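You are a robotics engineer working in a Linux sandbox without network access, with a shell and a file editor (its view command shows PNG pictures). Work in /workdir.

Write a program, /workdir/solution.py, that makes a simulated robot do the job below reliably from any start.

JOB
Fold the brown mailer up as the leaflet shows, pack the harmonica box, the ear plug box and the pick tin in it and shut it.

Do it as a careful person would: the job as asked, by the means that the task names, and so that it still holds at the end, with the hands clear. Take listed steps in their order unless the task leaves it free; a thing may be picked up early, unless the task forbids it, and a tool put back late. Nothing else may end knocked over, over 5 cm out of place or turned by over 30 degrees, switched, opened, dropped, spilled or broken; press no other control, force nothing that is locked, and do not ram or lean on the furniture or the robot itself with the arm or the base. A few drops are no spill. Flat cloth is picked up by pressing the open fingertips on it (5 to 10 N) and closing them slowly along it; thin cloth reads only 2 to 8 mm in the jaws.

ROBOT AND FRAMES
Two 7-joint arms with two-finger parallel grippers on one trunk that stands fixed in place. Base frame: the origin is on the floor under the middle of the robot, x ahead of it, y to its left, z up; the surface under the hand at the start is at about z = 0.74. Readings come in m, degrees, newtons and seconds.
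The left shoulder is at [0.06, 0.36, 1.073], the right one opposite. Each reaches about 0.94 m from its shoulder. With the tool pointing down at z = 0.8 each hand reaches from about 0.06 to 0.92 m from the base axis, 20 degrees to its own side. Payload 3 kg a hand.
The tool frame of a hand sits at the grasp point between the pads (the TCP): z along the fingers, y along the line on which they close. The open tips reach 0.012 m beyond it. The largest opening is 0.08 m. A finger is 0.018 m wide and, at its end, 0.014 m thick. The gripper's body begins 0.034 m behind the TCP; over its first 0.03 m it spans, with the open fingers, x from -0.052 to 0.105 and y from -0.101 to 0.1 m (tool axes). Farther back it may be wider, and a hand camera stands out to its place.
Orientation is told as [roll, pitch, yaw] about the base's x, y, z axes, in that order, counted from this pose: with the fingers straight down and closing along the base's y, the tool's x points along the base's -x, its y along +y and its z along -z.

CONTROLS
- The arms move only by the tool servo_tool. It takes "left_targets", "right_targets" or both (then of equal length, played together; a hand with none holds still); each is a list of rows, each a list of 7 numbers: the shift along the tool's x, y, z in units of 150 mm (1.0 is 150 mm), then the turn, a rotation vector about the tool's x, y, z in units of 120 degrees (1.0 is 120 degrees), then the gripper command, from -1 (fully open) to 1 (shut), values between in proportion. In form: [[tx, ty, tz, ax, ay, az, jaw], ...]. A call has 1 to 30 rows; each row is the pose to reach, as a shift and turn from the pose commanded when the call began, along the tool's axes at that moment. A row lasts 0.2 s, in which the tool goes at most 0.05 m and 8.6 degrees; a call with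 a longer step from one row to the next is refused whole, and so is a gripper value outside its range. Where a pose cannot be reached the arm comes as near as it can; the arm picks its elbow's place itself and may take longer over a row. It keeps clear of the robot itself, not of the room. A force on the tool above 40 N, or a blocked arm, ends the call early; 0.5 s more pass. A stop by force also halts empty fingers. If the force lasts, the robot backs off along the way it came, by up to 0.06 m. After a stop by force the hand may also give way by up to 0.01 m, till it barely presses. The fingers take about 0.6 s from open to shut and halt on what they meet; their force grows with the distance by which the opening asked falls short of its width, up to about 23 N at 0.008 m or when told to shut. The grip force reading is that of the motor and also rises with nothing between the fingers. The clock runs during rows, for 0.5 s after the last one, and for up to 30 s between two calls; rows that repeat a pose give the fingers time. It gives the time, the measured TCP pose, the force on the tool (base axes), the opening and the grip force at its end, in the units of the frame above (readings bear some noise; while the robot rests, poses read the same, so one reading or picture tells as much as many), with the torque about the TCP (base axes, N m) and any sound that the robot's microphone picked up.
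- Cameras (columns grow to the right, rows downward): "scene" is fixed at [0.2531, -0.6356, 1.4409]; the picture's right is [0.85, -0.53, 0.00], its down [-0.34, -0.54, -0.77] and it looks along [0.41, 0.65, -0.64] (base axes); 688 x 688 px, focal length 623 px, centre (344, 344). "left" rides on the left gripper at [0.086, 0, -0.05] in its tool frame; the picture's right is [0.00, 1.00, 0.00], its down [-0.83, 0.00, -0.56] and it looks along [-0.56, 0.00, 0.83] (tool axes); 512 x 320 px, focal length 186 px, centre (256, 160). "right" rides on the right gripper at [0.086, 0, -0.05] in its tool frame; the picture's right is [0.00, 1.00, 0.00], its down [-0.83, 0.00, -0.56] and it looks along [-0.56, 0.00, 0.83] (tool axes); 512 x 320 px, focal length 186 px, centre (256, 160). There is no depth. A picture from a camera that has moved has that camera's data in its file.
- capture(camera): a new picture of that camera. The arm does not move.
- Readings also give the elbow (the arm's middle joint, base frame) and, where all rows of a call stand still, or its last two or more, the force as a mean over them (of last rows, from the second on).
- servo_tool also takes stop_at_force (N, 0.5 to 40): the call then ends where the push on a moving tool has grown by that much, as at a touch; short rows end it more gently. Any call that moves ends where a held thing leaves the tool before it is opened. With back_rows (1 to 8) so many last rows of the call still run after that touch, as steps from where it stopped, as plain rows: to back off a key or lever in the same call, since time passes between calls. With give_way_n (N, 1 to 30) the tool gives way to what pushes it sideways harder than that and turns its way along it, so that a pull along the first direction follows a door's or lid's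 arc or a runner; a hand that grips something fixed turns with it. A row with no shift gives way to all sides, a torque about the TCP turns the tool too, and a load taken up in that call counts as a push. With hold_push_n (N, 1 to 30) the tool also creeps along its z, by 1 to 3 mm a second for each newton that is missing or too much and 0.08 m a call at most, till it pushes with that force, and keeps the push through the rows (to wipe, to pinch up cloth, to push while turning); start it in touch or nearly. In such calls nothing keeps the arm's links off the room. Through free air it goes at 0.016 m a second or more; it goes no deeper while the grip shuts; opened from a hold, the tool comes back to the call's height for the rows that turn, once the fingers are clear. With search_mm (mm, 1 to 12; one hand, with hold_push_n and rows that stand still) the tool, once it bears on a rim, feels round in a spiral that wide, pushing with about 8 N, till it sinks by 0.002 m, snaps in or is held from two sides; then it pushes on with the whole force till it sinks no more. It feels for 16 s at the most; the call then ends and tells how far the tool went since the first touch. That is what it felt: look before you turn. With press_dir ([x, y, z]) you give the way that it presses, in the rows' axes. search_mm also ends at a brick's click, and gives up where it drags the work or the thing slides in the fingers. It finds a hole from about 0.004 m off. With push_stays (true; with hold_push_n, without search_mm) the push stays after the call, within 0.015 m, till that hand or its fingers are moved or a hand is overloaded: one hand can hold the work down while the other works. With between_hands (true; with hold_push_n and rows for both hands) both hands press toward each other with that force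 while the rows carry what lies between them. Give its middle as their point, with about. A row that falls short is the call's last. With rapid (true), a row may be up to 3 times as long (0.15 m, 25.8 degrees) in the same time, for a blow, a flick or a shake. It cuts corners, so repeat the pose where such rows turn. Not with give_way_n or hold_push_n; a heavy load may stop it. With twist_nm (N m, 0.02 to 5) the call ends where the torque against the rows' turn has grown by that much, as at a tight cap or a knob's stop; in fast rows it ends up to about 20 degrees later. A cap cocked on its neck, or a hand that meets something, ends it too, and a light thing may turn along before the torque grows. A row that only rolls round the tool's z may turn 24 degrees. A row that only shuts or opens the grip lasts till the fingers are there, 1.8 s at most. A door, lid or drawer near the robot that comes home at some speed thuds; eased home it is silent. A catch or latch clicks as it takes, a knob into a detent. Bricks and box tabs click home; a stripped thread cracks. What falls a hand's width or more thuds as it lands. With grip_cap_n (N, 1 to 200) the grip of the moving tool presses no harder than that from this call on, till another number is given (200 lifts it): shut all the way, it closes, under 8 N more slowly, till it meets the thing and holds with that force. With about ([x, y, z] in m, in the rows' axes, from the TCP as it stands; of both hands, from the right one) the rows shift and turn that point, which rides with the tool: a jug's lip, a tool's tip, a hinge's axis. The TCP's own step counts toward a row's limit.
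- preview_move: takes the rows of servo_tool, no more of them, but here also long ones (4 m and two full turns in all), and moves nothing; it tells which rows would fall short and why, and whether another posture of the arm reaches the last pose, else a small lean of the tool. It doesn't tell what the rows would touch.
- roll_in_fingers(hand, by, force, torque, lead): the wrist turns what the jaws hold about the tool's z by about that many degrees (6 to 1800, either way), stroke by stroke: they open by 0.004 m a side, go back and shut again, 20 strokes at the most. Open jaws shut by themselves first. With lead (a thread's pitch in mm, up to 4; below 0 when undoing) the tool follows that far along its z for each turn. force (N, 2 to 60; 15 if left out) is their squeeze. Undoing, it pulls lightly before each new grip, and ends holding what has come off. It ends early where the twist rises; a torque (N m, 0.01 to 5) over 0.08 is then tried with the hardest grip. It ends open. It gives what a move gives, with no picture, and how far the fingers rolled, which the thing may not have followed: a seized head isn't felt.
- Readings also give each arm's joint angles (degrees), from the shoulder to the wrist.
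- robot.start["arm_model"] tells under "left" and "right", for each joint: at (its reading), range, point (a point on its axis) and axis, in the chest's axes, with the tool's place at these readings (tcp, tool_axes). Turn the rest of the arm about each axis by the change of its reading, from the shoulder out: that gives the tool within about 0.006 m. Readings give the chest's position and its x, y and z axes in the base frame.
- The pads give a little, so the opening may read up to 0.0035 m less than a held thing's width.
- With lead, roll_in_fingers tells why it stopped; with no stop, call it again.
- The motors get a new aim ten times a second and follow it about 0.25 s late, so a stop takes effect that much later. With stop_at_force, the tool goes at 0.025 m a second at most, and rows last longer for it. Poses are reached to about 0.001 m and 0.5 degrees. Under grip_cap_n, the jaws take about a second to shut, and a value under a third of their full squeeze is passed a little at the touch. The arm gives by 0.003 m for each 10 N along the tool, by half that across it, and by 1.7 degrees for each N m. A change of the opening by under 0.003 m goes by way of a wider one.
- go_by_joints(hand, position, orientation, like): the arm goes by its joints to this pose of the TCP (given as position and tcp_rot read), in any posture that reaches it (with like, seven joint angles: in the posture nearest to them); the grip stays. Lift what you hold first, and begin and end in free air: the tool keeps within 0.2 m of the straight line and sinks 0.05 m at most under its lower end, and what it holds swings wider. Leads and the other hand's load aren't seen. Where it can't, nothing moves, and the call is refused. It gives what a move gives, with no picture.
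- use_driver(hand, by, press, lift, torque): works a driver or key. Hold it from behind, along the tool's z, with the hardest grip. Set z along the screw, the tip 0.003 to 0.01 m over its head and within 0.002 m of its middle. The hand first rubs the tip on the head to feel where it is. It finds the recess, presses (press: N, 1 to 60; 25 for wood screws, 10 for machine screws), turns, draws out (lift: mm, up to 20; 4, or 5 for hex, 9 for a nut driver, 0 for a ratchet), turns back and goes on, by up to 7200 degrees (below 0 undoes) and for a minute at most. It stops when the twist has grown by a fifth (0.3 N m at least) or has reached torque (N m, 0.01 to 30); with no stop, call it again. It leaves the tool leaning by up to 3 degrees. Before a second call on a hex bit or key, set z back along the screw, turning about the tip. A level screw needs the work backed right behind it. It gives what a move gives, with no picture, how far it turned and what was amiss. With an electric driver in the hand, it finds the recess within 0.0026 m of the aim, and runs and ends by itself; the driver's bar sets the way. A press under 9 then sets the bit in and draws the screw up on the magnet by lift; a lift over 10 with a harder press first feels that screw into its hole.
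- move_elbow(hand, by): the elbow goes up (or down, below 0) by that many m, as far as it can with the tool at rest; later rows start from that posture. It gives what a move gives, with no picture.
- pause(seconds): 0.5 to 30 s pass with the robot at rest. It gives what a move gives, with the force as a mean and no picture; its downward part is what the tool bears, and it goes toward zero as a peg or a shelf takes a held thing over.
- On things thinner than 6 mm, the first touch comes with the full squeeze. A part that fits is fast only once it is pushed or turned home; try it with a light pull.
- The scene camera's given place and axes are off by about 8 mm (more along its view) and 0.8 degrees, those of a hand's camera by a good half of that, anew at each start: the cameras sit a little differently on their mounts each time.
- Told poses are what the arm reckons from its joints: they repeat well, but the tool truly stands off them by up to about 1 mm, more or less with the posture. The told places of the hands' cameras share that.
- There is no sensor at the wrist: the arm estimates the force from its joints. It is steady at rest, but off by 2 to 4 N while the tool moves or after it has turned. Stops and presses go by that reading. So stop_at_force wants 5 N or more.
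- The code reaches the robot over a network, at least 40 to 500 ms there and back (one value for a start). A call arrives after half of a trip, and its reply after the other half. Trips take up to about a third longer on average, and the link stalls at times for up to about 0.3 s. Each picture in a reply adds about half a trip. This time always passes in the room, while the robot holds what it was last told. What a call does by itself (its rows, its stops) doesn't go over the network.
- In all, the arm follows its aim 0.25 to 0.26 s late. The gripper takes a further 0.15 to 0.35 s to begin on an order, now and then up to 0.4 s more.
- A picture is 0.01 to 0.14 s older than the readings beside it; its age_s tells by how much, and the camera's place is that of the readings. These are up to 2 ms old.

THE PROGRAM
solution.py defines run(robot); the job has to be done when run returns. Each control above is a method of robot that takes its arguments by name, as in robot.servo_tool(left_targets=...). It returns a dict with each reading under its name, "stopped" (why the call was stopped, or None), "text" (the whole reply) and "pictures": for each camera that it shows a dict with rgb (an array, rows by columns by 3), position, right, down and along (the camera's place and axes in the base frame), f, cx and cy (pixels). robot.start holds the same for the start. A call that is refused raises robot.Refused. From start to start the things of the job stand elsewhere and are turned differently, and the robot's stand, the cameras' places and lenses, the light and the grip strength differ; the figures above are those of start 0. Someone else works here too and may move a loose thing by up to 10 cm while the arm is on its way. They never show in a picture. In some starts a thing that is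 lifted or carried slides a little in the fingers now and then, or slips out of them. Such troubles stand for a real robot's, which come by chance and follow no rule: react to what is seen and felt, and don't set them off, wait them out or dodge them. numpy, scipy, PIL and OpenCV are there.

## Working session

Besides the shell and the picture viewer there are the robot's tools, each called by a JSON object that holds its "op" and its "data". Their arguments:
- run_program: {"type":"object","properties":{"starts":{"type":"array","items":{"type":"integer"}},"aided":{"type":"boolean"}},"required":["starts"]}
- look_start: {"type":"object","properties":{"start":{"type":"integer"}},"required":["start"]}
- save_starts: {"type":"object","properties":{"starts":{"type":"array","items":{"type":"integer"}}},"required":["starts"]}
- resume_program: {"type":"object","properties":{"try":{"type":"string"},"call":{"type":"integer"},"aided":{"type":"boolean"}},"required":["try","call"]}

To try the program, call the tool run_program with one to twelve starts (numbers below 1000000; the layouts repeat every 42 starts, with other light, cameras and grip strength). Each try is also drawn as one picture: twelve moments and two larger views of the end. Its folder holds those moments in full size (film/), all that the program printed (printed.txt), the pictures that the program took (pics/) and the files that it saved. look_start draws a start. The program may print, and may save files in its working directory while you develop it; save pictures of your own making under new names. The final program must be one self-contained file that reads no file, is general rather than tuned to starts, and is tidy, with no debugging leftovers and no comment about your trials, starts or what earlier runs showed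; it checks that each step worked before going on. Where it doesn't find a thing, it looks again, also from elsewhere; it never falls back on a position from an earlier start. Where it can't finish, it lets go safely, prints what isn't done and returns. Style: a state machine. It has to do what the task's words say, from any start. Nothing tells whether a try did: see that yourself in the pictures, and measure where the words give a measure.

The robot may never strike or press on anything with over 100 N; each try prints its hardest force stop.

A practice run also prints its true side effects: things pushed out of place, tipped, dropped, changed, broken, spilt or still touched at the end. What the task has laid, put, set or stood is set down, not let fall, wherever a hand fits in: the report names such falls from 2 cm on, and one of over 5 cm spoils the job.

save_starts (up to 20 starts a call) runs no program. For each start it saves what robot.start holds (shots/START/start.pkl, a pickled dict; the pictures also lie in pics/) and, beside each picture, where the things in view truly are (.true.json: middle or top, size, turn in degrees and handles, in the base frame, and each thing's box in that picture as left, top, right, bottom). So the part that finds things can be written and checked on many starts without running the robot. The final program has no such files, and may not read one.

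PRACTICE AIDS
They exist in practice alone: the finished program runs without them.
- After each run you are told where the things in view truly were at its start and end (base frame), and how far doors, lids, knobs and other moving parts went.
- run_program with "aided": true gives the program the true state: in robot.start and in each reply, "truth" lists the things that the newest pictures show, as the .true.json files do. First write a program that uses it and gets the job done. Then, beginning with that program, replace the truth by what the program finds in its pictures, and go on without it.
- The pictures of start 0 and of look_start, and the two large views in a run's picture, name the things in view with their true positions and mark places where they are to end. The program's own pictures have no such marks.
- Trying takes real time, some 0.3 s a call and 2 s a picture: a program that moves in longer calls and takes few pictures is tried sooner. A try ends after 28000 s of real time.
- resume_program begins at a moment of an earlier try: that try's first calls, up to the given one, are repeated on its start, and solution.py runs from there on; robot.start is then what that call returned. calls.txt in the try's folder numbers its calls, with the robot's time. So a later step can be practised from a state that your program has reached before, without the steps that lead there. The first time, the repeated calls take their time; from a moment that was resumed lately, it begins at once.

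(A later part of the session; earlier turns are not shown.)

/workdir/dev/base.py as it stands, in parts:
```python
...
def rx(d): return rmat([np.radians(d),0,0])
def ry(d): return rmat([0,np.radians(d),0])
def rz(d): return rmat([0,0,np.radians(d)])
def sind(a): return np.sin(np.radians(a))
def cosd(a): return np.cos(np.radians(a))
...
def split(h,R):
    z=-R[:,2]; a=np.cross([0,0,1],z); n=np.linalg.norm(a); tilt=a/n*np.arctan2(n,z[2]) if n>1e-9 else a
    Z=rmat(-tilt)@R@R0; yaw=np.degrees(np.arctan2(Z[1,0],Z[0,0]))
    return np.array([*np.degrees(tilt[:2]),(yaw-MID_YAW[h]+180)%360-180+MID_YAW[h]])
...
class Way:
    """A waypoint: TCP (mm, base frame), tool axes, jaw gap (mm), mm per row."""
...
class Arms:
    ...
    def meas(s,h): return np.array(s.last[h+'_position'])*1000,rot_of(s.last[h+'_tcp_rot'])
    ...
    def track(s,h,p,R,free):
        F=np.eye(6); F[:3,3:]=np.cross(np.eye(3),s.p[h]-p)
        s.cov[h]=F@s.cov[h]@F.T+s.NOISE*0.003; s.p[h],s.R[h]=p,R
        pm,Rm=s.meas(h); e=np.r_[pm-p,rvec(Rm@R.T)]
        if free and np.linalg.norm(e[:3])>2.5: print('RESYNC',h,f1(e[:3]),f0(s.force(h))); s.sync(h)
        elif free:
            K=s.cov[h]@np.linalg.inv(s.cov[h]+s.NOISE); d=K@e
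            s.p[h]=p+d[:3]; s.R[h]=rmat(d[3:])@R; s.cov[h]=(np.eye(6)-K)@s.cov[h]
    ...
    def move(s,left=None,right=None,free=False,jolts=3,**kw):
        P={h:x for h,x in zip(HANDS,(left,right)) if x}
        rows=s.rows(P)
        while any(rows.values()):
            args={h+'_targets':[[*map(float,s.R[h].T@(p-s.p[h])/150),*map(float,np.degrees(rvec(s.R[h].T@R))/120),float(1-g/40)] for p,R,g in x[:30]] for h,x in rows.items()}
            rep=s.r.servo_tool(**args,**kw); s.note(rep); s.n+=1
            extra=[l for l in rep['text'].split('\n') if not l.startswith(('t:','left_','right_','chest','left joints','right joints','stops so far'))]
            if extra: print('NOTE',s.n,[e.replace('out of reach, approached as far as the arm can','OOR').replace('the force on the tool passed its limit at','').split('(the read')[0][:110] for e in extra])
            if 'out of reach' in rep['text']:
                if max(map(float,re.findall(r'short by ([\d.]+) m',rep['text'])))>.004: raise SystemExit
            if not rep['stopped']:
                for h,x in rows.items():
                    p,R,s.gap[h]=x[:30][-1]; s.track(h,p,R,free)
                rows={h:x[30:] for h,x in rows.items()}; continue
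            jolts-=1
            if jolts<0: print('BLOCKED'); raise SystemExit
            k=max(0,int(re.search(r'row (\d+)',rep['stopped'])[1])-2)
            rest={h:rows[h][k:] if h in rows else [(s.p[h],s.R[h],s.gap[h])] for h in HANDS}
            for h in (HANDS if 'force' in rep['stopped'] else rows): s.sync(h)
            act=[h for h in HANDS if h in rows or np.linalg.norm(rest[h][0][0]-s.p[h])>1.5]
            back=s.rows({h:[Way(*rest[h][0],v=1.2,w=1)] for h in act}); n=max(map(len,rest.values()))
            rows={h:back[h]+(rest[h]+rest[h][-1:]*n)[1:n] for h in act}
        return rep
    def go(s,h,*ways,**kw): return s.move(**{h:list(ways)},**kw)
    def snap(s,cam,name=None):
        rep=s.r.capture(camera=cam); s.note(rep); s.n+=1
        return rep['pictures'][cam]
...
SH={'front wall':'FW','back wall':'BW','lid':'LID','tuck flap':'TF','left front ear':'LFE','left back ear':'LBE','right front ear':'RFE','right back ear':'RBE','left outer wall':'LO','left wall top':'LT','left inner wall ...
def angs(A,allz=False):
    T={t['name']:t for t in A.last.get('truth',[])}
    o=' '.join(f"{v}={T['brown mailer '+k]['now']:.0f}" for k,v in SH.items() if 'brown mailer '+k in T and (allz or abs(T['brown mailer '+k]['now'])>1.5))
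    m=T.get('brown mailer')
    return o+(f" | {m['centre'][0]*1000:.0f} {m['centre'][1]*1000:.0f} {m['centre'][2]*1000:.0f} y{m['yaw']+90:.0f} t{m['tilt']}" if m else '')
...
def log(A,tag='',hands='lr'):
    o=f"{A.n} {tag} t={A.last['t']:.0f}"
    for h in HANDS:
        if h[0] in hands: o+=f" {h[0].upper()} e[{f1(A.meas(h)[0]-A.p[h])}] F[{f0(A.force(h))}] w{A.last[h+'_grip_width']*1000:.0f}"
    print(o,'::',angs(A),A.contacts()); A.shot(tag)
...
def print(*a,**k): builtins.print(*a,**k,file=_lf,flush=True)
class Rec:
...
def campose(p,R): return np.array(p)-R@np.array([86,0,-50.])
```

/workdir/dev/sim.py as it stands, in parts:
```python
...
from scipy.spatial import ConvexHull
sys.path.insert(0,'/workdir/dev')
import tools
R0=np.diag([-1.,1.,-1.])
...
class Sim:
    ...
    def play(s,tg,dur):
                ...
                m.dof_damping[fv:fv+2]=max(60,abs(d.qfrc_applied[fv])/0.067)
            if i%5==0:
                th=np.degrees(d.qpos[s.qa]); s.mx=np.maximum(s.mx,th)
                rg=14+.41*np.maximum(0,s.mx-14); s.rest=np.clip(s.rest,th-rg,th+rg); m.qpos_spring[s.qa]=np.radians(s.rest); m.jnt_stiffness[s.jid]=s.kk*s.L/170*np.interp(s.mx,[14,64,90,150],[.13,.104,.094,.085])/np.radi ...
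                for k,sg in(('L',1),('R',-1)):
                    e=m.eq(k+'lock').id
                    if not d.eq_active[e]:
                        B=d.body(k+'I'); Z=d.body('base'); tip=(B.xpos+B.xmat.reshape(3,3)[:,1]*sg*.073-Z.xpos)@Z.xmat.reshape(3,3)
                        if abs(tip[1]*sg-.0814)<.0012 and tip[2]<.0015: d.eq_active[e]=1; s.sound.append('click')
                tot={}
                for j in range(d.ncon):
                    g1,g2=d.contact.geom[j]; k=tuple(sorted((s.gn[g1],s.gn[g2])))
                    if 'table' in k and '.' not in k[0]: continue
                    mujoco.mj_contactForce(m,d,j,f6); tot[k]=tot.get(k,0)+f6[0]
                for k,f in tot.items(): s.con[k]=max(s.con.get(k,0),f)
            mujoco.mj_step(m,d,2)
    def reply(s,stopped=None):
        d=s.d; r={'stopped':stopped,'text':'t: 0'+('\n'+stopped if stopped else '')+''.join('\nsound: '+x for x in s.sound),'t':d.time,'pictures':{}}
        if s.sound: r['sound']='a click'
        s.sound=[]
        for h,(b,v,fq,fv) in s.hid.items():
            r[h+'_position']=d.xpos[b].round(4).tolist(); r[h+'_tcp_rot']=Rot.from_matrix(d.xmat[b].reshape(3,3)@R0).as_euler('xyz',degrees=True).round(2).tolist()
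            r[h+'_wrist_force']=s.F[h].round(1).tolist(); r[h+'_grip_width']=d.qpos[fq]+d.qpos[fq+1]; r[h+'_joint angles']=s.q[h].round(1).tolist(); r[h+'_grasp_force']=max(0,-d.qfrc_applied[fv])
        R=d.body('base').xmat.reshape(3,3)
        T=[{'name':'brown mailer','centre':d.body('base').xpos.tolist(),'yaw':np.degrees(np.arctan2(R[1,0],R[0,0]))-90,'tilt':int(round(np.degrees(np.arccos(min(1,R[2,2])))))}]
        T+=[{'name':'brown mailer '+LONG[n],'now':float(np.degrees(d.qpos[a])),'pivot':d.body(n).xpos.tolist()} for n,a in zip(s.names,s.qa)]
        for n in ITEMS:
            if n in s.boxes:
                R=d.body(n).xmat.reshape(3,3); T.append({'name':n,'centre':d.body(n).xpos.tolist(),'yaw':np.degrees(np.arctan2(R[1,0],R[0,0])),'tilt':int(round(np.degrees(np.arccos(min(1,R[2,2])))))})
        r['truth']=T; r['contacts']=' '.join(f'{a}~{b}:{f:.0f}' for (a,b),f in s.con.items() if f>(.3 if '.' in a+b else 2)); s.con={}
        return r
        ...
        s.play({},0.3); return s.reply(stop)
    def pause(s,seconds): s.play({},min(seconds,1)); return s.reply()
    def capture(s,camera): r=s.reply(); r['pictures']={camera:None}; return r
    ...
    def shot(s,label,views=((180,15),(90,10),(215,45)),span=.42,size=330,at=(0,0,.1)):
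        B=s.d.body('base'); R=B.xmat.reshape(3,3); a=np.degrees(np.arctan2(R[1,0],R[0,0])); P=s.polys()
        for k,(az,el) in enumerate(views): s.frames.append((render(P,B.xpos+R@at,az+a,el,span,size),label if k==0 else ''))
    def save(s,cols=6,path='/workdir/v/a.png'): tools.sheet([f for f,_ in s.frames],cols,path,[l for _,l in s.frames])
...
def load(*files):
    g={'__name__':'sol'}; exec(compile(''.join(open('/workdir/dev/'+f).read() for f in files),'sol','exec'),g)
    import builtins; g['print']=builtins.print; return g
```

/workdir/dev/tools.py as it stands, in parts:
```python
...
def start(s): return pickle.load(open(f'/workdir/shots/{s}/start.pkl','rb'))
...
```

```bash
cd /workdir
python3 - <<'EOF'
import re
s=open('/workdir/dev/sim.py').read()
s=s.replace("    def pause(s,seconds)","""    def dump(s,f): pickle.dump((s.d.qpos.copy(),s.d.eq_active.copy(),s.d.time,s.mx,s.rest,s.cmd,s.q,s.cap,s.d.mocap_pos.copy(),s.d.mocap_quat.copy()),open(f,'wb'))
    def restore(s,f):
        s.d.qpos[:],s.d.eq_active[:],s.d.time,s.mx,s.rest,s.cmd,s.q,s.cap,s.d.mocap_pos[:],s.d.mocap_quat[:]=pickle.load(open(f,'rb'))
        mujoco.mj_forward(s.m,s.d); s.play({},0.1); s.con={}; s.start=s.reply(); s.start['arm_model']=s.mod
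    def pause(s,seconds)""")
s=s.replace("if abs(tip[1]*sg-.0814)<.0012 and tip[2]<.0015:","if tip[1]*sg>.079 and tip[1]*sg<.083 and tip[2]<.005 and max(f[2] for f in s.F.values())>25:").replace("'\\nsound: '+x","'\\nheard: '+x")
open('/workdir/dev/sim.py','w').write(s)
EOF
cat > dev/ls.py <<'EOF'
# ls.py from:to "simkw" tags [views]
import sys,os; sys.path.insert(0,'/workdir/dev'); os.chdir('/workdir/tmp')
from sim import *
a,b=sys.argv[1].split(':'); kw=eval('dict(%s)'%sys.argv[2]); tags=sys.argv[3].split(',') if len(sys.argv)>3 else []
vk=eval('dict(%s)'%sys.argv[4]) if len(sys.argv)>4 else {}
g=load('base.py','m.py'); S=Sim(**kw)
if a: S.restore(a+'.st')
J=g['Job'](S); J.A.shot=lambda t:S.shot(t,**vk) if t in tags else None
if a:
    for h,c in S.cmd.items(): J.A.p[h],J.A.R[h],J.A.gap[h]=c[0]*1000,c[1],c[2]*1000
    J.__dict__.update(pickle.load(open(a+'.js','rb')))
L=g['STAGES']
try:
    for i in range(L.index(a) if a else 0,L.index(b)+1):
        print('--',L[i]); getattr(J,L[i])()
        if i+1<len(L): S.dump(L[i+1]+'.st'); pickle.dump({k:v for k,v in J.__dict__.items() if k not in('A','robot')},open(L[i+1]+'.js','wb'))
finally:
    if S.frames: S.save()
EOF
cat > dev/m.py <<'EOF'
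PIV={'FW':(-49,0),'BW':(49,0),'LO':(0,88.2),'LT':(0,161.3),'LI':(0,168.1),'RO':(0,-88.2),'RT':(0,-161.3),'RI':(0,-168.1)}
def frame(A):
    T={t['name']:t for t in A.last['truth']}; P=[];Q=[]
    for k,v in SH.items():
        t=T.get('brown mailer '+k)
        if t and v in PIV and 'pivot' in t and t['pivot'][2]<.745 and not (v[1]=='I' and t['now']>5): P.append(complex(*PIV[v])); Q.append(complex(*t['pivot'][:2])*1000)
    if len(P)<3:
        c=np.array(A.T['brown mailer']['centre'])*1000; c[2]=740
        return c,rz(A.T['brown mailer']['yaw']+90)
    P,Q=np.array(P),np.array(Q); r=((Q-Q.mean())*(P-P.mean()).conj()).sum(); r/=abs(r); c=Q.mean()-r*P.mean()
    return np.array([c.real,c.imag,740]),rz(np.degrees(np.angle(r)))
def side(s,lean,cam=1): return rx(-s*lean)@rz(90*s*cam)@R0
def tips(gap): return np.array([(x,f*(gap/2+y),12.) for f in (1,-1) for x in(-8.7,8.7) for y in(0,13.5)])
def unit(a): return np.array([cosd(a),sind(a)])
def hand(sd): return 'left' if sd>0 else 'right'
def span(a,b,step): return np.linspace(a,b,2+int(abs(b-a)/step))
STAGES=['look0','front','back1','back2','grip_r','ears_l','wall_l','lock_l','grip_l','ears_r','wall_r','lock_r']
class Job:
    def __init__(s,robot):
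        s.A=A=Arms(Rec(robot)); s.robot=robot
        if 'brown mailer' in A.T: s.locate()
    def locate(s): s.c,s.M=frame(s.A)
    def ang(s,n): return s.A.T['brown mailer '+{v:k for k,v in SH.items()}[n]]['now']
    def way(s,p,R,at=(0,0,12),gap=None,**k):
        return Way(s.c+s.M@(np.array(p,float)-R@np.array(at,float)),s.M@R,gap,**k)
    def low(s,p,R,gap,**k):
        dz=(tips(gap)@R.T)[:,2].min()-(R@[0,0,12.])[2]
        return s.way((p[0],p[1],p[2]-dz),R,gap=gap,**k)
    def by(s,h,d,**k): return Way(s.A.p[h]+s.M@np.array(d,float),**k)
    def up(s,h,dz=130): s.A.go(h,s.by(h,(0,0,10),v=5),s.by(h,(0,0,dz),v=30),free=True)
    def lag(s,h): return s.M.T@(s.A.meas(h)[0]-s.A.p[h])
    def park(s,sd,R=None): s.A.go(hand(sd),s.way((-70,sd*260,210),side(sd,15,-1) if R is None else R),free=True)
    def look(s,h='left',p=(-60,80,170)):
        Rd=ry(30)@R0; s.A.go(h,Way(campose(s.c+s.M@p,Rd),Rd),free=True); s.A.snap(h); s.locate(); print(angs(s.A,True))
    def look0(s): s.A.go('right',Way([450,-300,1050],R0,0)); s.look()
    def fw(s,sd,a,r=48,gap=None,tilt=None,y=64,dz=0,phi=0,**k):
        R=ry((a if tilt is None else tilt)-90)@side(sd,22,-1); H=np.array([49,0,1.5])
        p=np.array([-49-r*cosd(a),sd*y,1.5+r*sind(a)+dz])
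        return s.way(H+ry(phi)@(p-H),ry(phi)@R,gap=gap,**k)
    def hold(s,h,x,y,R,gap,z=3,depth=8,via=None):
        s.A.go(h,s.low((x,y,z+110) if via is None else via,R,gap),s.low((x,y,z+8),R,gap,v=25),free=True)
        w=s.low((x,y,z-depth),R,gap,v=1.5); w.p[0]-=depth*.25
        s.A.go(h,s.low((x,y,z+1.5),R,gap,v=3),w); log(s.A,'hold',h[0])
    def front(s,itf=4,top=138):
        A=s.A; h='right'
        s.hold('left',18,48,ry(20)@rz(-179)@R0,50)
        R=side(-1,22,-1); at=(-np.sign(R[2,0])*8.7,np.sign(R[0,1])*12.8,12)
        y=-15; P=lambda x,z,**k:s.way((-49-x,y,z),R,at=at,gap=0,**k)
        L=73.4; z=1.3
        A.go(h,P(L+9,100),P(L+9,6,v=20),free=True)
        A.go(h,P(L+7,3.5,v=3),P(L+3,z,v=1),P(L-itf,z,v=1)); log(A,'touch')
        r=L-itf; y+=s.lag(h)[1]
        arc=lambda a,r,dz=0,**k:P(r*cosd(a)+1.5*sind(a),dz+1.5+r*sind(a)-1.5*cosd(a),**k)
        A.go(h,*[arc(a,r-a/25,z) for a in np.linspace(0,36,16)]); log(A,'lift')
        A.go(h,arc(36,L+8,z,v=5),P(L+9,20,v=10),free=True); y=-80; s.locate()
        A.go(h,P(L+9,20),P(L+7,3,v=6),P(L-5,3,v=2),*[P((L-3)*cosd(a+12),3+(L-3)*(sind(a+12)-sind(12))) for a in np.linspace(0,33,10)]); log(A,'lift2')
        A.go(h,arc(55,L,-14,v=5),arc(70,L,-16,v=6),*[arc(a,56,v=7) for a in np.linspace(90,top,5)]); log(A,'over')
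        A.go(h,*[arc(a,58,v=10) for a in np.linspace(top,90,4)],P(70,60,v=10),P(70,100,v=20),free=True); log(A,'rel'); s.locate()
        s.grip(-1); s.up('left'); s.locate()
    def grip(s,sd):
        A=s.A; h=hand(sd); s.locate(); a=s.ang('FW'); s.f=t=max(a,62)
        A.go(h,s.fw(sd,a,110,50,t),s.fw(sd,a,48,50,t,v=15),free=True)
        A.go(h,s.fw(sd,a,48,14,t,rows=3),s.fw(sd,t,48,0,rows=3)); log(A,'grip',h[0]); s.locate()
    def ungrip(s,sd):
        s.A.go(hand(sd),Way(gap=50,rows=3),s.fw(sd,s.f,110,v=15),free=True)
    def swing(s,sd,a,dz=-5):
        s.A.go(hand(sd),*[s.fw(sd,a,dz=dz,v=6) for a in span(s.f,a,6)]); s.f=a; log(s.A,f'fw{a}',hand(sd)[0])
    def back1(s,top=62):
        A=s.A
        s.hold('left',95,45,ry(10)@rx(-8)@rz(-179)@R0,0,depth=6)
        f=lambda p:s.f-p*.25
        A.go('right',*[s.fw(-1,f(p),phi=p,v=8) for p in span(0,top,6)]); log(A,'swung')
        A.go('right',*[s.fw(-1,f(p),phi=p,v=10) for p in span(top,30,6)]); log(A,'eased')
        A.go('left',s.by('left',(0,0,10),v=5),s.by('left',(0,20,90),v=30),s.by('left',(-40,200,150)),free=True)
        A.go('right',*[s.fw(-1,f(p),phi=p,v=10 if p>3 else 3) for p in span(30,0,6)]); log(A,'down'); s.locate()
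        s.ungrip(-1)
    def back2(s,top=124):
        A=s.A; h='left'
        A.go('right',s.way((-70,-50,130),side(-1,10,-1),gap=0),free=True); s.locate()
        s.hold('right',-22,-35,ry(-20)@R0,0,depth=6,via=(-62,-35,120)); s.locate()
        R=rz(15)@side(1,55,1); b=s.ang('BW')
        P=lambda b,y=55,n=22,r=195,**k:s.way((49+r*cosd(b)+n*sind(b),y,1.5+r*sind(b)-n*cosd(b)),R,gap=0,**k)
        A.go(h,s.way((150,220,150),R,gap=0),P(b,130,20),P(b,85,38,v=15),P(b,55,38,v=10),free=True); log(A,'under')
        for b0,b1 in ((b,60),(60,90),(90,top)):
            A.go(h,*[P(b,r=np.interp(b,[30,90],[195,183]),v=20) for b in span(b0,b1,8)]); log(A,f'b{b1}')
        A.go(h,*[P(b,r=183,v=30) for b in span(top,52,10)],P(52,200,r=183),free=True); log(A,'rel')
        A.go('right',s.by('right',(0,0,8),v=4),s.by('right',(-40,0,125),v=25),free=True)
    def grip_r(s): s.grip(-1); s.swing(-1,s.f)
    def grip_l(s): s.grip(1); s.swing(1,s.f)
    def back_ear(s,sd,top):
        A=s.A; h=hand(sd); R=side(sd,70,1); z=35; s.locate(); back=z/np.tan(np.radians(s.ang('BW'))); sg=np.sign(R[0,1])
        def Q(x,y,g,dz=0,**k): return s.way((x,sd*y,z+dz),R,at=(0,sg*g/2,12),gap=g,**k)
        def P(e,**k):
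            rho=np.interp(e,[0,90,150],[37,33,27]); xh=49+back*np.interp(e,[60,100],[0,.7])
            return Q(xh-rho*sind(e)-np.interp(e,[85,110],[0,13.5]),84.8+rho*cosd(e),np.interp(e,[20,70],[44,0]),**k)
        x0=49+1.4*back+12
        A.go(h,Q(x0,200,44,60),Q(x0,165,44,v=25),Q(x0,122,44,v=10),free=True); log(A,'behind',h[0])
        for a,b in ((0,30),(30,60),(60,90),(90,120),(120,top)):
            A.go(h,*[P(e,v=6) for e in span(a,b,12)]); log(A,f'e{b}',h[0])
        A.go(h,*[P(e,v=8) for e in span(top,95,15)],Q(10,125,0,v=12),Q(0,200,0,60),free=True); log(A,'rel',h[0])
    def front_ear(s,sd,top=124):
        A=s.A; h=hand(sd); R=side(sd,15,-1); s.locate()
        P=lambda e,rho=33,z=42,**k:s.way((-49+rho*sind(e),sd*(84.8+rho*cosd(e)),z),R,gap=0,**k)
        A.go(h,P(-55,45,110),P(-55,45,v=20),free=True)
        for a,b in ((-30,60),(60,100),(100,top)):
            A.go(h,*[P(e,v=8) for e in np.linspace(a,b,5)]); log(A,f'ear{b}',h[0])
        A.go(h,P(100,v=8),P(70,v=8),P(40,v=8),P(30,40,110,v=20),free=True); log(A,'rel',h[0])
    def ears_l(s):
        s.back_ear(1,130); s.park(1); s.swing(-1,90); s.front_ear(1,115)
    def ears_r(s):
        s.front_ear(-1); s.park(-1); s.back_ear(-1,155); s.park(-1,R0)
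    def wall(s,sd,x=-15,lift=80):
        A=s.A; h=hand(sd); o=hand(-sd); s.locate()
        def L(q,gap=0,**k): return s.way((x,sd*q[0],q[1]),rx(-sd*28)@R0,at=(0,-sd*(gap/2+13.5 if gap else 12.8),12),gap=gap,**k)
        A.go(h,L((262,150)),L((262,45),v=25),free=True)
        A.go(o,s.by(o,(0,0,lift),v=10)); log(A,'raised')
        A.go(h,L((218,45),v=10)); log(A,'under')
        A.go(o,s.by(o,(0,0,10-lift),v=10),s.by(o,(0,0,-lift),v=2)); log(A,'lowered')
        A.go(h,*[L((88.2+151*cosd(a)-9,151*sind(a)-18),g,v=10) for a,g in ((28,0),(36,0),(45,10),(55,20),(65,34),(75,34),(86,34))]); log(A,'upright',h[0])
        s.swing(-sd,90); s.locate()
        LT=lambda b,r:np.array([88.2,74.6])+r*unit(90+b)+1.5*unit(b)
        A.go(h,L((94,108),34,v=8),*[L(LT(b,33),34,v=4) for b in span(0,100,14)]); log(A,'rolled',h[0])
        A.go(h,*[s.top(sd,z,g,l,v=3,w=4,rows=3) for z,l,g in ((55,22,34),(50,14,32),(44,6,30),(38,0,28),(38,0,20))]); log(A,'down',h[0])
        A.go(h,*[s.top(sd,z,g,rows=4) for z,g in ((41,15),(44,12),(47,9),(50,6))],Way(gap=0,rows=2)); log(A,'wedge',h[0])
    def top(s,sd,z,g,lean=0,x=-15,**k): return s.way((x,sd*89.7,z),rx(-sd*lean)@R0,at=(0,sd*max(g,9)/2,12),gap=g,**k)
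    def wall_l(s): s.swing(-1,72); s.wall(1)
    def wall_r(s): s.wall(-1,lift=70)
    def press(s,sd):
        A=s.A; h=hand(sd)
        A.go(h,s.top(sd,50,13,rows=3),s.top(sd,42,13,v=4),Way(gap=0,rows=3)); log(A,'pinch',h[0])
        for z in (34,31,29,27):
            rep=A.go(h,s.top(sd,z,0,v=1.5)); log(A,f'z{z}',h[0])
            if 'click' in rep['text']: break
        A.go(h,s.top(sd,42,0,v=3),Way(gap=30,rows=3),s.top(sd,110,30,v=20),free=True); log(A,'locked',h[0])
    def lock_l(s):
        A=s.A; h='right'; s.ungrip(-1); log(A,'fwfree'); b=s.ang('BW'); R=side(-1,55,1)
        P=lambda b,y=108,n=15,r=120,**k:s.way((49+r*cosd(b)+n*sind(b),-y,1.5+r*sind(b)-n*cosd(b)),R,gap=0,**k)
        s.park(-1); A.go(h,s.way((0,-220,150),R),P(b,175,35),P(b,n=35,v=15),free=True)
        A.go(h,*[P(b,v=10) for b in span(b,98,8)]); log(A,'pushed')
        s.press(1)
        A.go(h,P(75,v=15),P(75,190),free=True); log(A,'rel'); s.park(-1); A.go('left',s.way((-70,120,130),R0))
    def lock_r(s): s.press(-1); s.park(-1)
def run(robot):
    J=Job(robot)
    for n in STAGES[STAGES.index(FROM):STAGES.index(TO)+1]: print('--',n); getattr(J,n)()
EOF
time python3 dev/ls.py :back2 "start=1,pose=(.5,.27,0)" swung,under,b90,b124 | cut -c1-230
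```

```text
-- look0
FW=-0 BW=0 LID=-0 TF=0 LFE=0 LBE=0 RFE=-0 RBE=0 LO=0 LT=0 LI=-0 RO=-0 RT=0 RI=-0 LW=0 RW=0 | 500 270 741 y-0 t0
-- front
5 hold t=12 L e[1.3 0.1 7.6] F[2 0 21] w50 ::  | 500 270 741 y0 t0 base~l.tipp:13 base~l.tipm:7
7 touch t=19 L e[0.6 0.0 7.6] F[1 0 21] w50 R e[-4.6 -0.4 0.0] F[-9 -1 0] w-3 ::  | 499 270 741 y0 t0 base~l.tipp:13 base~l.tipm:8 FW~r.tipm:9
8 lift t=23 L e[1.2 0.1 7.6] F[2 0 20] w50 R e[-4.4 -0.3 1.5] F[-9 -0 4] w-3 :: FW=35 | 500 270 741 y0 t0 base~l.tipp:14 base~l.tipm:8 FW~r.tipm:12
10 lift2 t=29 L e[0.9 0.2 7.6] F[2 0 20] w50 R e[-3.4 -0.5 1.5] F[-7 -1 4] w-2 :: FW=44 | 500 270 741 y1 t0 base~l.tipp:14 base~l.tipm:8 FW~r.tipm:9
11 over t=33 L e[0.4 0.1 7.6] F[1 0 20] w50 R e[-0.9 -0.0 0.4] F[-2 0 1] w-2 :: FW=136 | 500 270 741 y1 t0 base~l.tipp:14 base~l.tipm:8 FW~r.tipm:7 FW~r.rootm:3 LFE~base:3 RFE~base:3
12 rel t=37 L e[0.2 0.1 7.6] F[0 0 20] w50 R e[0.0 0.0 0.0] F[0 0 0] w-2 :: FW=72 | 499 270 741 y1 t0 LFE~base:3 RFE~base:3 base~l.tipp:14 base~l.tipm:8 FW~r.tipm:2
14 grip t=40 R e[-0.1 0.0 -0.0] F[-0 -0 0] w3 :: FW=72 | 499 270 741 y1 t0 base~l.tipp:14 base~l.tipm:8 FW~r.tipp:26 FW~r.tipm:26
-- back1
17 hold t=45 L e[0.7 0.1 5.5] F[1 0 15] w-2 :: FW=72 | 499 269 742 y1 t0 base~l.tipp:13 base~l.tipm:7 FW~r.tipp:24 FW~r.tipm:24 BW~l.tipm:15
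18 swung t=50 L e[0.3 -0.0 5.6] F[0 -0 15] w-2 R e[-0.7 0.0 -0.1] F[-1 0 -0] w3 :: FW=57 BW=61 | 524 270 785 y1 t62 FW~r.tipp:25 FW~r.tipm:25 BW~l.tipm:15
19 eased t=53 L e[0.1 0.1 5.6] F[0 0 15] w-2 R e[-0.4 -0.3 0.1] F[-1 -0 0] w2 :: FW=65 BW=29 | 505 269 766 y1 t30 FW~r.tipp:26 FW~r.tipm:25 BW~l.tipm:15
21 down t=59 L e[-0.0 -0.0 -0.0] F[-0 -0 -0] w-2 R e[0.0 0.1 -0.0] F[0 0 0] w3 :: FW=72 BW=20 | 499 269 742 y1 t0 FW~r.tipp:30 FW~r.tipm:30 BW~l.tipm:15
-- back2
RESYNC right -4.1 0.7 9.6 -8 1 26
NOTE 25 ['stopped in row 2 (right hand): force; commanded pose']
NOTE 26 ['stopped in row 8 (right hand): force; commanded pose']
NOTE 27 ['stopped in row 13 (right hand): force; commanded pose']
NOTE 28 ['stopped in row 12 (right hand): force; commanded pose']
BLOCKED
real	0m16.674s
user	0m15.662s
sys	0m0.209s
```

View /workdir/v/a.png

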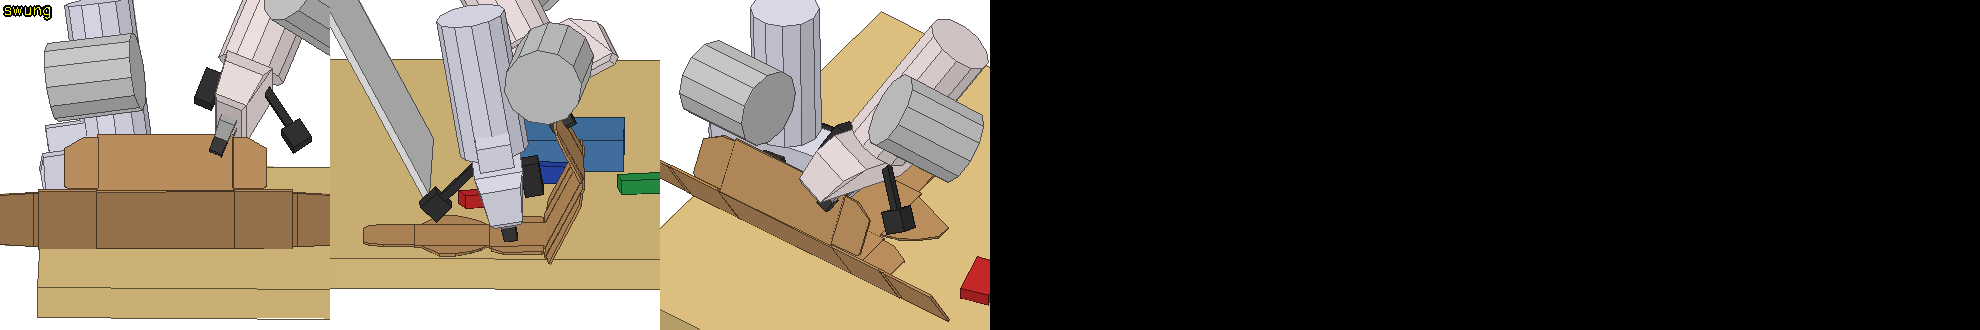

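```bash
cd /workdir; sed -i "s/print('RESYNC',h,f1(e\[:3\]),f0(s.force(h)))/print('RESYNC',h,f1(e[:3]),f0(s.force(h)),s.contacts())/; s/print('BLOCKED')/print('BLOCKED',s.contacts()); s.shot('X')/" dev/base.py; python3 dev/ls.py back2:back2 "start=1,pose=(.5,.27,0)" X,under,b90,b124 | cut -c1-230
```

```text
-- back2
RESYNC right -4.3 0.8 9.7 -9 1 26 FW~r.tipp:8 FW~r.tipm:1 FW~r.body:29
NOTE 3 ['stopped in row 2 (right hand): force; commanded pose']
NOTE 4 ['stopped in row 8 (right hand): force; commanded pose']
NOTE 5 ['stopped in row 13 (right hand): force; commanded pose']
NOTE 6 ['stopped in row 13 (right hand): force; commanded pose']
BLOCKED FW~r.body:37 FW~r.tipp:8
```

```bash
cd /workdir; python3 - <<'EOF'
s=open('dev/m.py').read()
s=s.replace("s.hold('right',-22,-35,ry(-20)@R0,0,depth=6,via=(-62,-35,120))","s.hold('right',-14,-35,ry(-20)@R0,0,depth=6,via=(-30,-35,120))")
open('dev/m.py','w').write(s)
EOF
python3 dev/ls.py back2:ears_l "start=1,pose=(.5,.27,0)" X,under,b124,behind,e60,e130 | cut -c1-230
```

```text
-- back2
NOTE 2 ['stopped in row 17 (right hand): force; commanded pose']
NOTE 3 ['stopped in row 5 (right hand): force; commanded pose']
NOTE 4 ['stopped in row 6 (right hand): force; commanded pose']
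NOTE 5 ['stopped in row 6 (right hand): force; commanded pose']
BLOCKED FW~r.body:54 FW~r.rootp:12 FW~r.rootm:4
```

View /workdir/v/a.png

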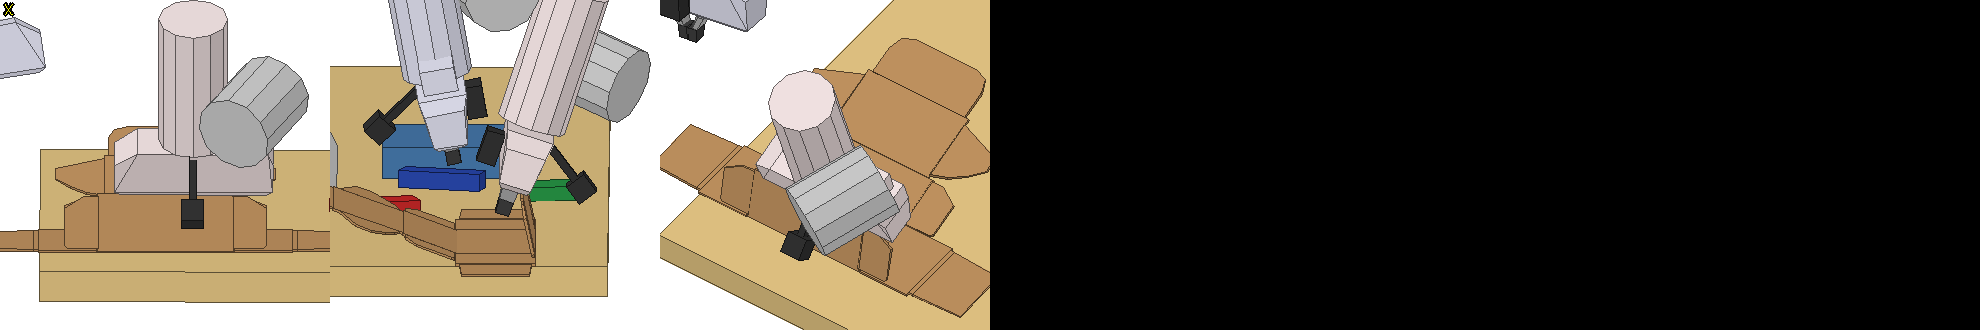

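```bash
cd /workdir; python3 - <<'EOF'
s=open('dev/m.py').read()
s=s.replace("gap=0),free=True); s.locate()\n        s.hold('right',-14","gap=0),free=True); s.locate(); log(A,'pre')\n        s.hold('right',-14")
open('dev/m.py','w').write(s)
EOF
python3 dev/ls.py back2:ears_l "start=1,pose=(.5,.27,0)" X,pre "views=((90,0),),span=.3" | cut -c1-230
```

```text
-- back2
1 pre t=62 L e[-0.0 -0.0 -0.0] F[-0 -0 -0] w-2 R e[-0.0 0.0 -0.0] F[-0 0 0] w-2 :: FW=71 BW=22 | 502 270 760 y0 t22 
NOTE 2 ['stopped in row 17 (right hand): force; commanded pose']
NOTE 3 ['stopped in row 5 (right hand): force; commanded pose']
NOTE 4 ['stopped in row 6 (right hand): force; commanded pose']
NOTE 5 ['stopped in row 6 (right hand): force; commanded pose']
BLOCKED FW~r.body:54 FW~r.rootp:12 FW~r.rootm:4
```

View /workdir/v/a.png

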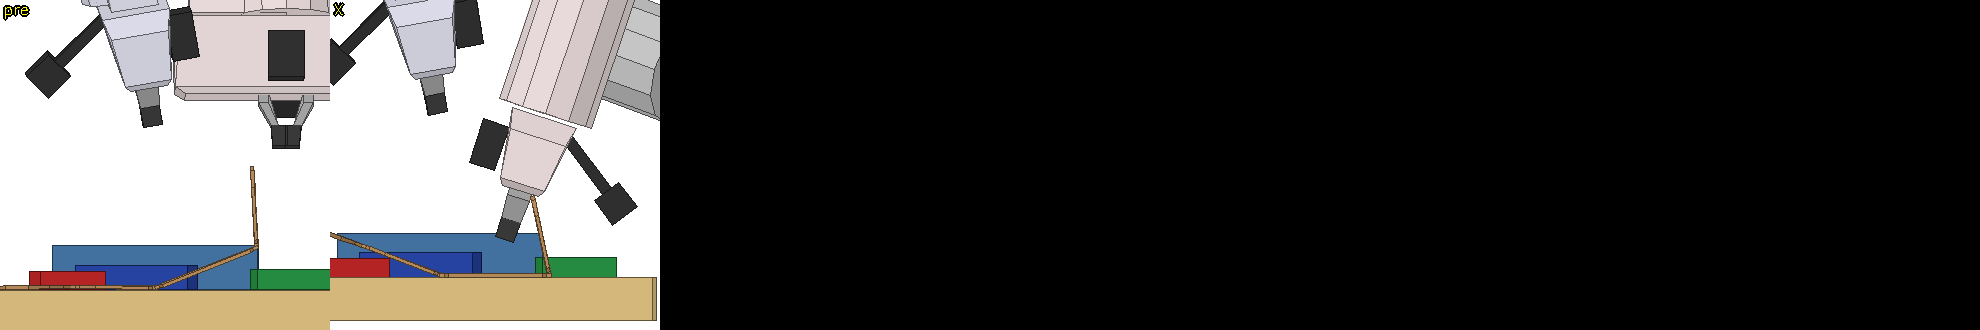

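```bash
cd /workdir; python3 - <<'EOF'
s=open('dev/m.py').read()
a=s.index("        s.ungrip(-1)\n    def back2"); b=s.index("        for b0,b1 in ((b,60)")
s=s[:a]+'''    def back2(s,top=124):
        A=s.A; h='left'
        R=rz(15)@side(1,55,1); b=s.ang('BW')
        P=lambda b,y=55,n=22,r=195,**k:s.way((49+r*cosd(b)+n*sind(b),y,1.5+r*sind(b)-n*cosd(b)),R,gap=0,**k)
        A.go(h,s.way((150,220,150),R,gap=0),P(b,130,20),P(b,85,38,v=15),P(b,55,38,v=10),P(b+3,v=10),free=True); log(A,'under')
        s.ungrip(-1)
        A.go('right',s.way((-60,-50,130),side(-1,10,-1),gap=0),free=True); s.locate(); log(A,'pre')
        s.hold('right',-16,-35,ry(-20)@R0,0,depth=6,via=(-40,-35,120)); s.locate()
'''+s[b:]
s=s.replace("def back1(s,top=62)","def back1(s,top=72)").replace("s.f-p*.25","s.f-p*.3").replace("ry(10)@rx(-8)","ry(14)@rx(-8)").replace("span(top,30,6)","span(top,34,6)").replace("span(30,0,6)","span(34,0,6)")
open('dev/m.py','w').write(s)
EOF
python3 dev/ls.py back1:ears_l "start=1,pose=(.5,.27,0)" X,under,b124,behind,e60,e130 | cut -c1-230
```

```text
-- back1
2 hold t=45 L e[0.6 0.1 5.5] F[1 -0 15] w-2 :: FW=72 | 499 269 742 y1 t0 FW~r.tipp:23 FW~r.tipm:23 BW~l.tipm:15
3 swung t=51 L e[0.1 0.1 5.6] F[0 -0 15] w-2 R e[-0.6 0.0 -0.2] F[-1 0 -1] w3 :: FW=51 BW=72 | 532 270 788 y1 t72 FW~r.tipp:26 FW~r.tipm:25 BW~l.tipm:15
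4 eased t=54 L e[0.0 0.1 5.6] F[0 0 15] w-2 R e[-0.5 -0.3 0.1] F[-1 -0 0] w3 :: FW=62 BW=33 | 507 269 769 y1 t34 FW~r.tipp:26 FW~r.tipm:25 BW~l.tipm:15
6 down t=60 L e[-0.0 -0.0 -0.0] F[-0 -0 -0] w-2 R e[0.0 -0.0 -0.0] F[0 -0 0] w3 :: FW=72 BW=25 | 499 270 742 y1 t0 FW~r.tipp:32 FW~r.tipm:34 BW~l.tipm:15
-- back2
8 under t=71 L e[0.0 0.3 0.0] F[0 0 0] w-2 R e[-0.2 -0.3 -0.0] F[-0 -0 -0] w3 :: FW=72 BW=33 | 499 269 742 y0 t0 FW~r.tipp:27 FW~r.tipm:29 LW~l.body:1 TF~l.rootp:3
10 pre t=74 L e[0.0 -0.0 0.0] F[0 0 -0] w-2 R e[-0.0 0.0 -0.0] F[-0 0 0] w-2 :: FW=72 BW=33 | 499 268 741 y0 t0 FW~r.tipp:24 FW~r.tipm:24
12 hold t=79 R e[1.0 -0.0 5.8] F[2 0 16] w-2 :: FW=72 BW=33 | 499 268 741 y0 t0 base~r.tipp:8 base~r.tipm:8
13 b60 t=82 L e[0.1 0.6 -0.1] F[0 1 -0] w-2 R e[0.5 -0.1 5.8] F[1 -0 16] w-2 :: FW=72 BW=61 LID=6 TF=2 | 498 268 741 y0 t0 base~r.tipp:8 base~r.tipm:8 TF~l.rootp:4 LW~l.body:1
14 b90 t=84 L e[0.2 0.4 0.0] F[0 1 -0] w-2 R e[0.2 -0.1 5.8] F[0 -0 16] w-2 :: FW=72 BW=86 LID=8 TF=3 | 498 268 741 y0 t0 base~r.tipp:8 base~r.tipm:8 TF~l.rootp:2
15 b124 t=87 L e[6.4 1.2 3.5] F[13 2 9] w-3 R e[-4.6 1.2 5.9] F[-9 2 16] w-2 :: FW=69 BW=106 LID=19 TF=-13 | 491 271 741 y4 t0 base~r.tipp:19 base~r.tipm:18 TF~l.rootp:10 TF~r.l7:6 LID~r.blk:14 TF~l.tipp:13 LID~r.l7:2
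16 rel t=89 L e[-0.0 -0.0 0.0] F[0 0 0] w-2 R e[-1.4 0.3 5.8] F[-3 0 16] w-2 :: FW=70 BW=49 LID=15 | 494 270 741 y4 t0 base~r.tipp:16 base~r.tipm:16 LID~r.l7:2 LID~r.blk:11 TF~l.tipp:13 TF~l.rootp:3 TF~r.l7:5 TF~l.body:6
-- grip_r
19 grip t=97 R e[0.1 0.0 -0.0] F[0 0 0] w3 :: FW=71 BW=49 LID=15 | 494 270 741 y4 t0 base~r.tipp:8 base~r.tipm:8 FW~r.tipp:25 FW~r.tipm:26
20 fw70.50284928831633 t=97 R e[-0.4 0.0 4.7] F[-1 0 13] w2 :: FW=70 BW=48 LID=15 | 494 270 741 y4 t0 FW~r.tipp:25 FW~r.tipm:26
-- ears_l
21 behind t=100 L e[-0.0 -0.1 -0.0] F[-0 -0 -0] w44 :: FW=70 BW=48 LID=15 | 495 270 741 y3 t0 FW~r.tipp:24 FW~r.tipm:26
22 e30 t=103 L e[0.5 0.6 0.1] F[1 1 0] w35 :: FW=70 BW=88 LID=17 LBE=34 | 494 270 742 y4 t0 FW~r.tipp:25 FW~r.tipm:27 LBE~l.tipm:2
23 e60 t=104 L e[0.3 0.5 0.1] F[1 1 0] w9 :: FW=70 BW=82 LID=17 LBE=69 | 494 270 741 y4 t0 FW~r.tipp:25 FW~r.tipm:27 LBE~l.tipm:2 LW~l.cam:0
24 e90 t=106 L e[-0.1 0.7 0.2] F[-0 1 1] w-2 :: FW=70 BW=48 LID=15 LBE=96 | 495 270 741 y3 t0 FW~r.tipp:25 FW~r.tipm:26 LBE~l.tipm:6 LBE~l.tipp:8
25 e120 t=107 L e[-0.1 2.4 -0.1] F[-0 4 -0] w-2 :: FW=70 BW=47 LID=15 LFE=-12 LBE=118 | 495 269 741 y3 t0 FW~r.tipp:25 FW~r.tipm:26 LBE~l.tipm:2 LFE~l.body:2 LW~l.body:1
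26 e130 t=108 L e[-0.4 2.1 -0.1] F[-1 3 -0] w-2 :: FW=71 BW=47 LID=16 LFE=-12 LBE=125 | 496 269 742 y3 t1 FW~r.tipp:25 FW~r.tipm:29 LFE~l.body:2 LW~l.body:2 LBE~l.tipm:2
27 rel t=110 L e[-0.0 -0.0 -0.0] F[0 0 0] w-2 :: FW=70 BW=49 LID=15 LBE=67 | 495 269 741 y3 t0 FW~r.tipp:25 FW~r.tipm:29 LFE~l.body:2 LW~l.body:2 LBE~l.tipm:2
29 fw90 t=117 R e[0.4 0.0 4.8] F[1 0 13] w3 :: FW=90 BW=48 LID=15 LBE=67 | 495 270 741 y3 t0 FW~r.tipp:24 FW~r.tipm:27
31 ear60 t=121 L e[-0.3 0.5 -0.1] F[-1 1 -0] w-2 :: FW=90 BW=48 LID=15 LFE=80 LBE=67 | 495 270 741 y3 t0 FW~r.tipp:25 FW~r.tipm:26 LFE~l.rootp:2 LFE~l.tipp:2
32 ear100 t=122 L e[0.0 1.1 0.0] F[0 2 0] w-2 :: FW=90 BW=48 LID=15 LFE=126 LBE=67 | 495 270 741 y3 t0 FW~r.tipp:25 FW~r.tipm:25 LFE~l.tipp:1 LFE~l.tipm:2
33 ear115 t=124 L e[0.5 0.8 0.2] F[1 1 0] w-2 :: FW=90 BW=48 LID=15 LFE=143 LBE=67 | 494 270 741 y4 t0 FW~r.tipp:26 FW~r.tipm:25 LFE~l.tipm:1 LFE~l.rootm:2
34 rel t=126 L e[0.0 -0.1 0.0] F[0 0 0] w-2 :: FW=90 BW=48 LID=15 LFE=78 LBE=67 | 495 270 741 y3 t0 FW~r.tipp:26 FW~r.tipm:25 LFE~l.rootm:2 LFE~l.tipm:2
```

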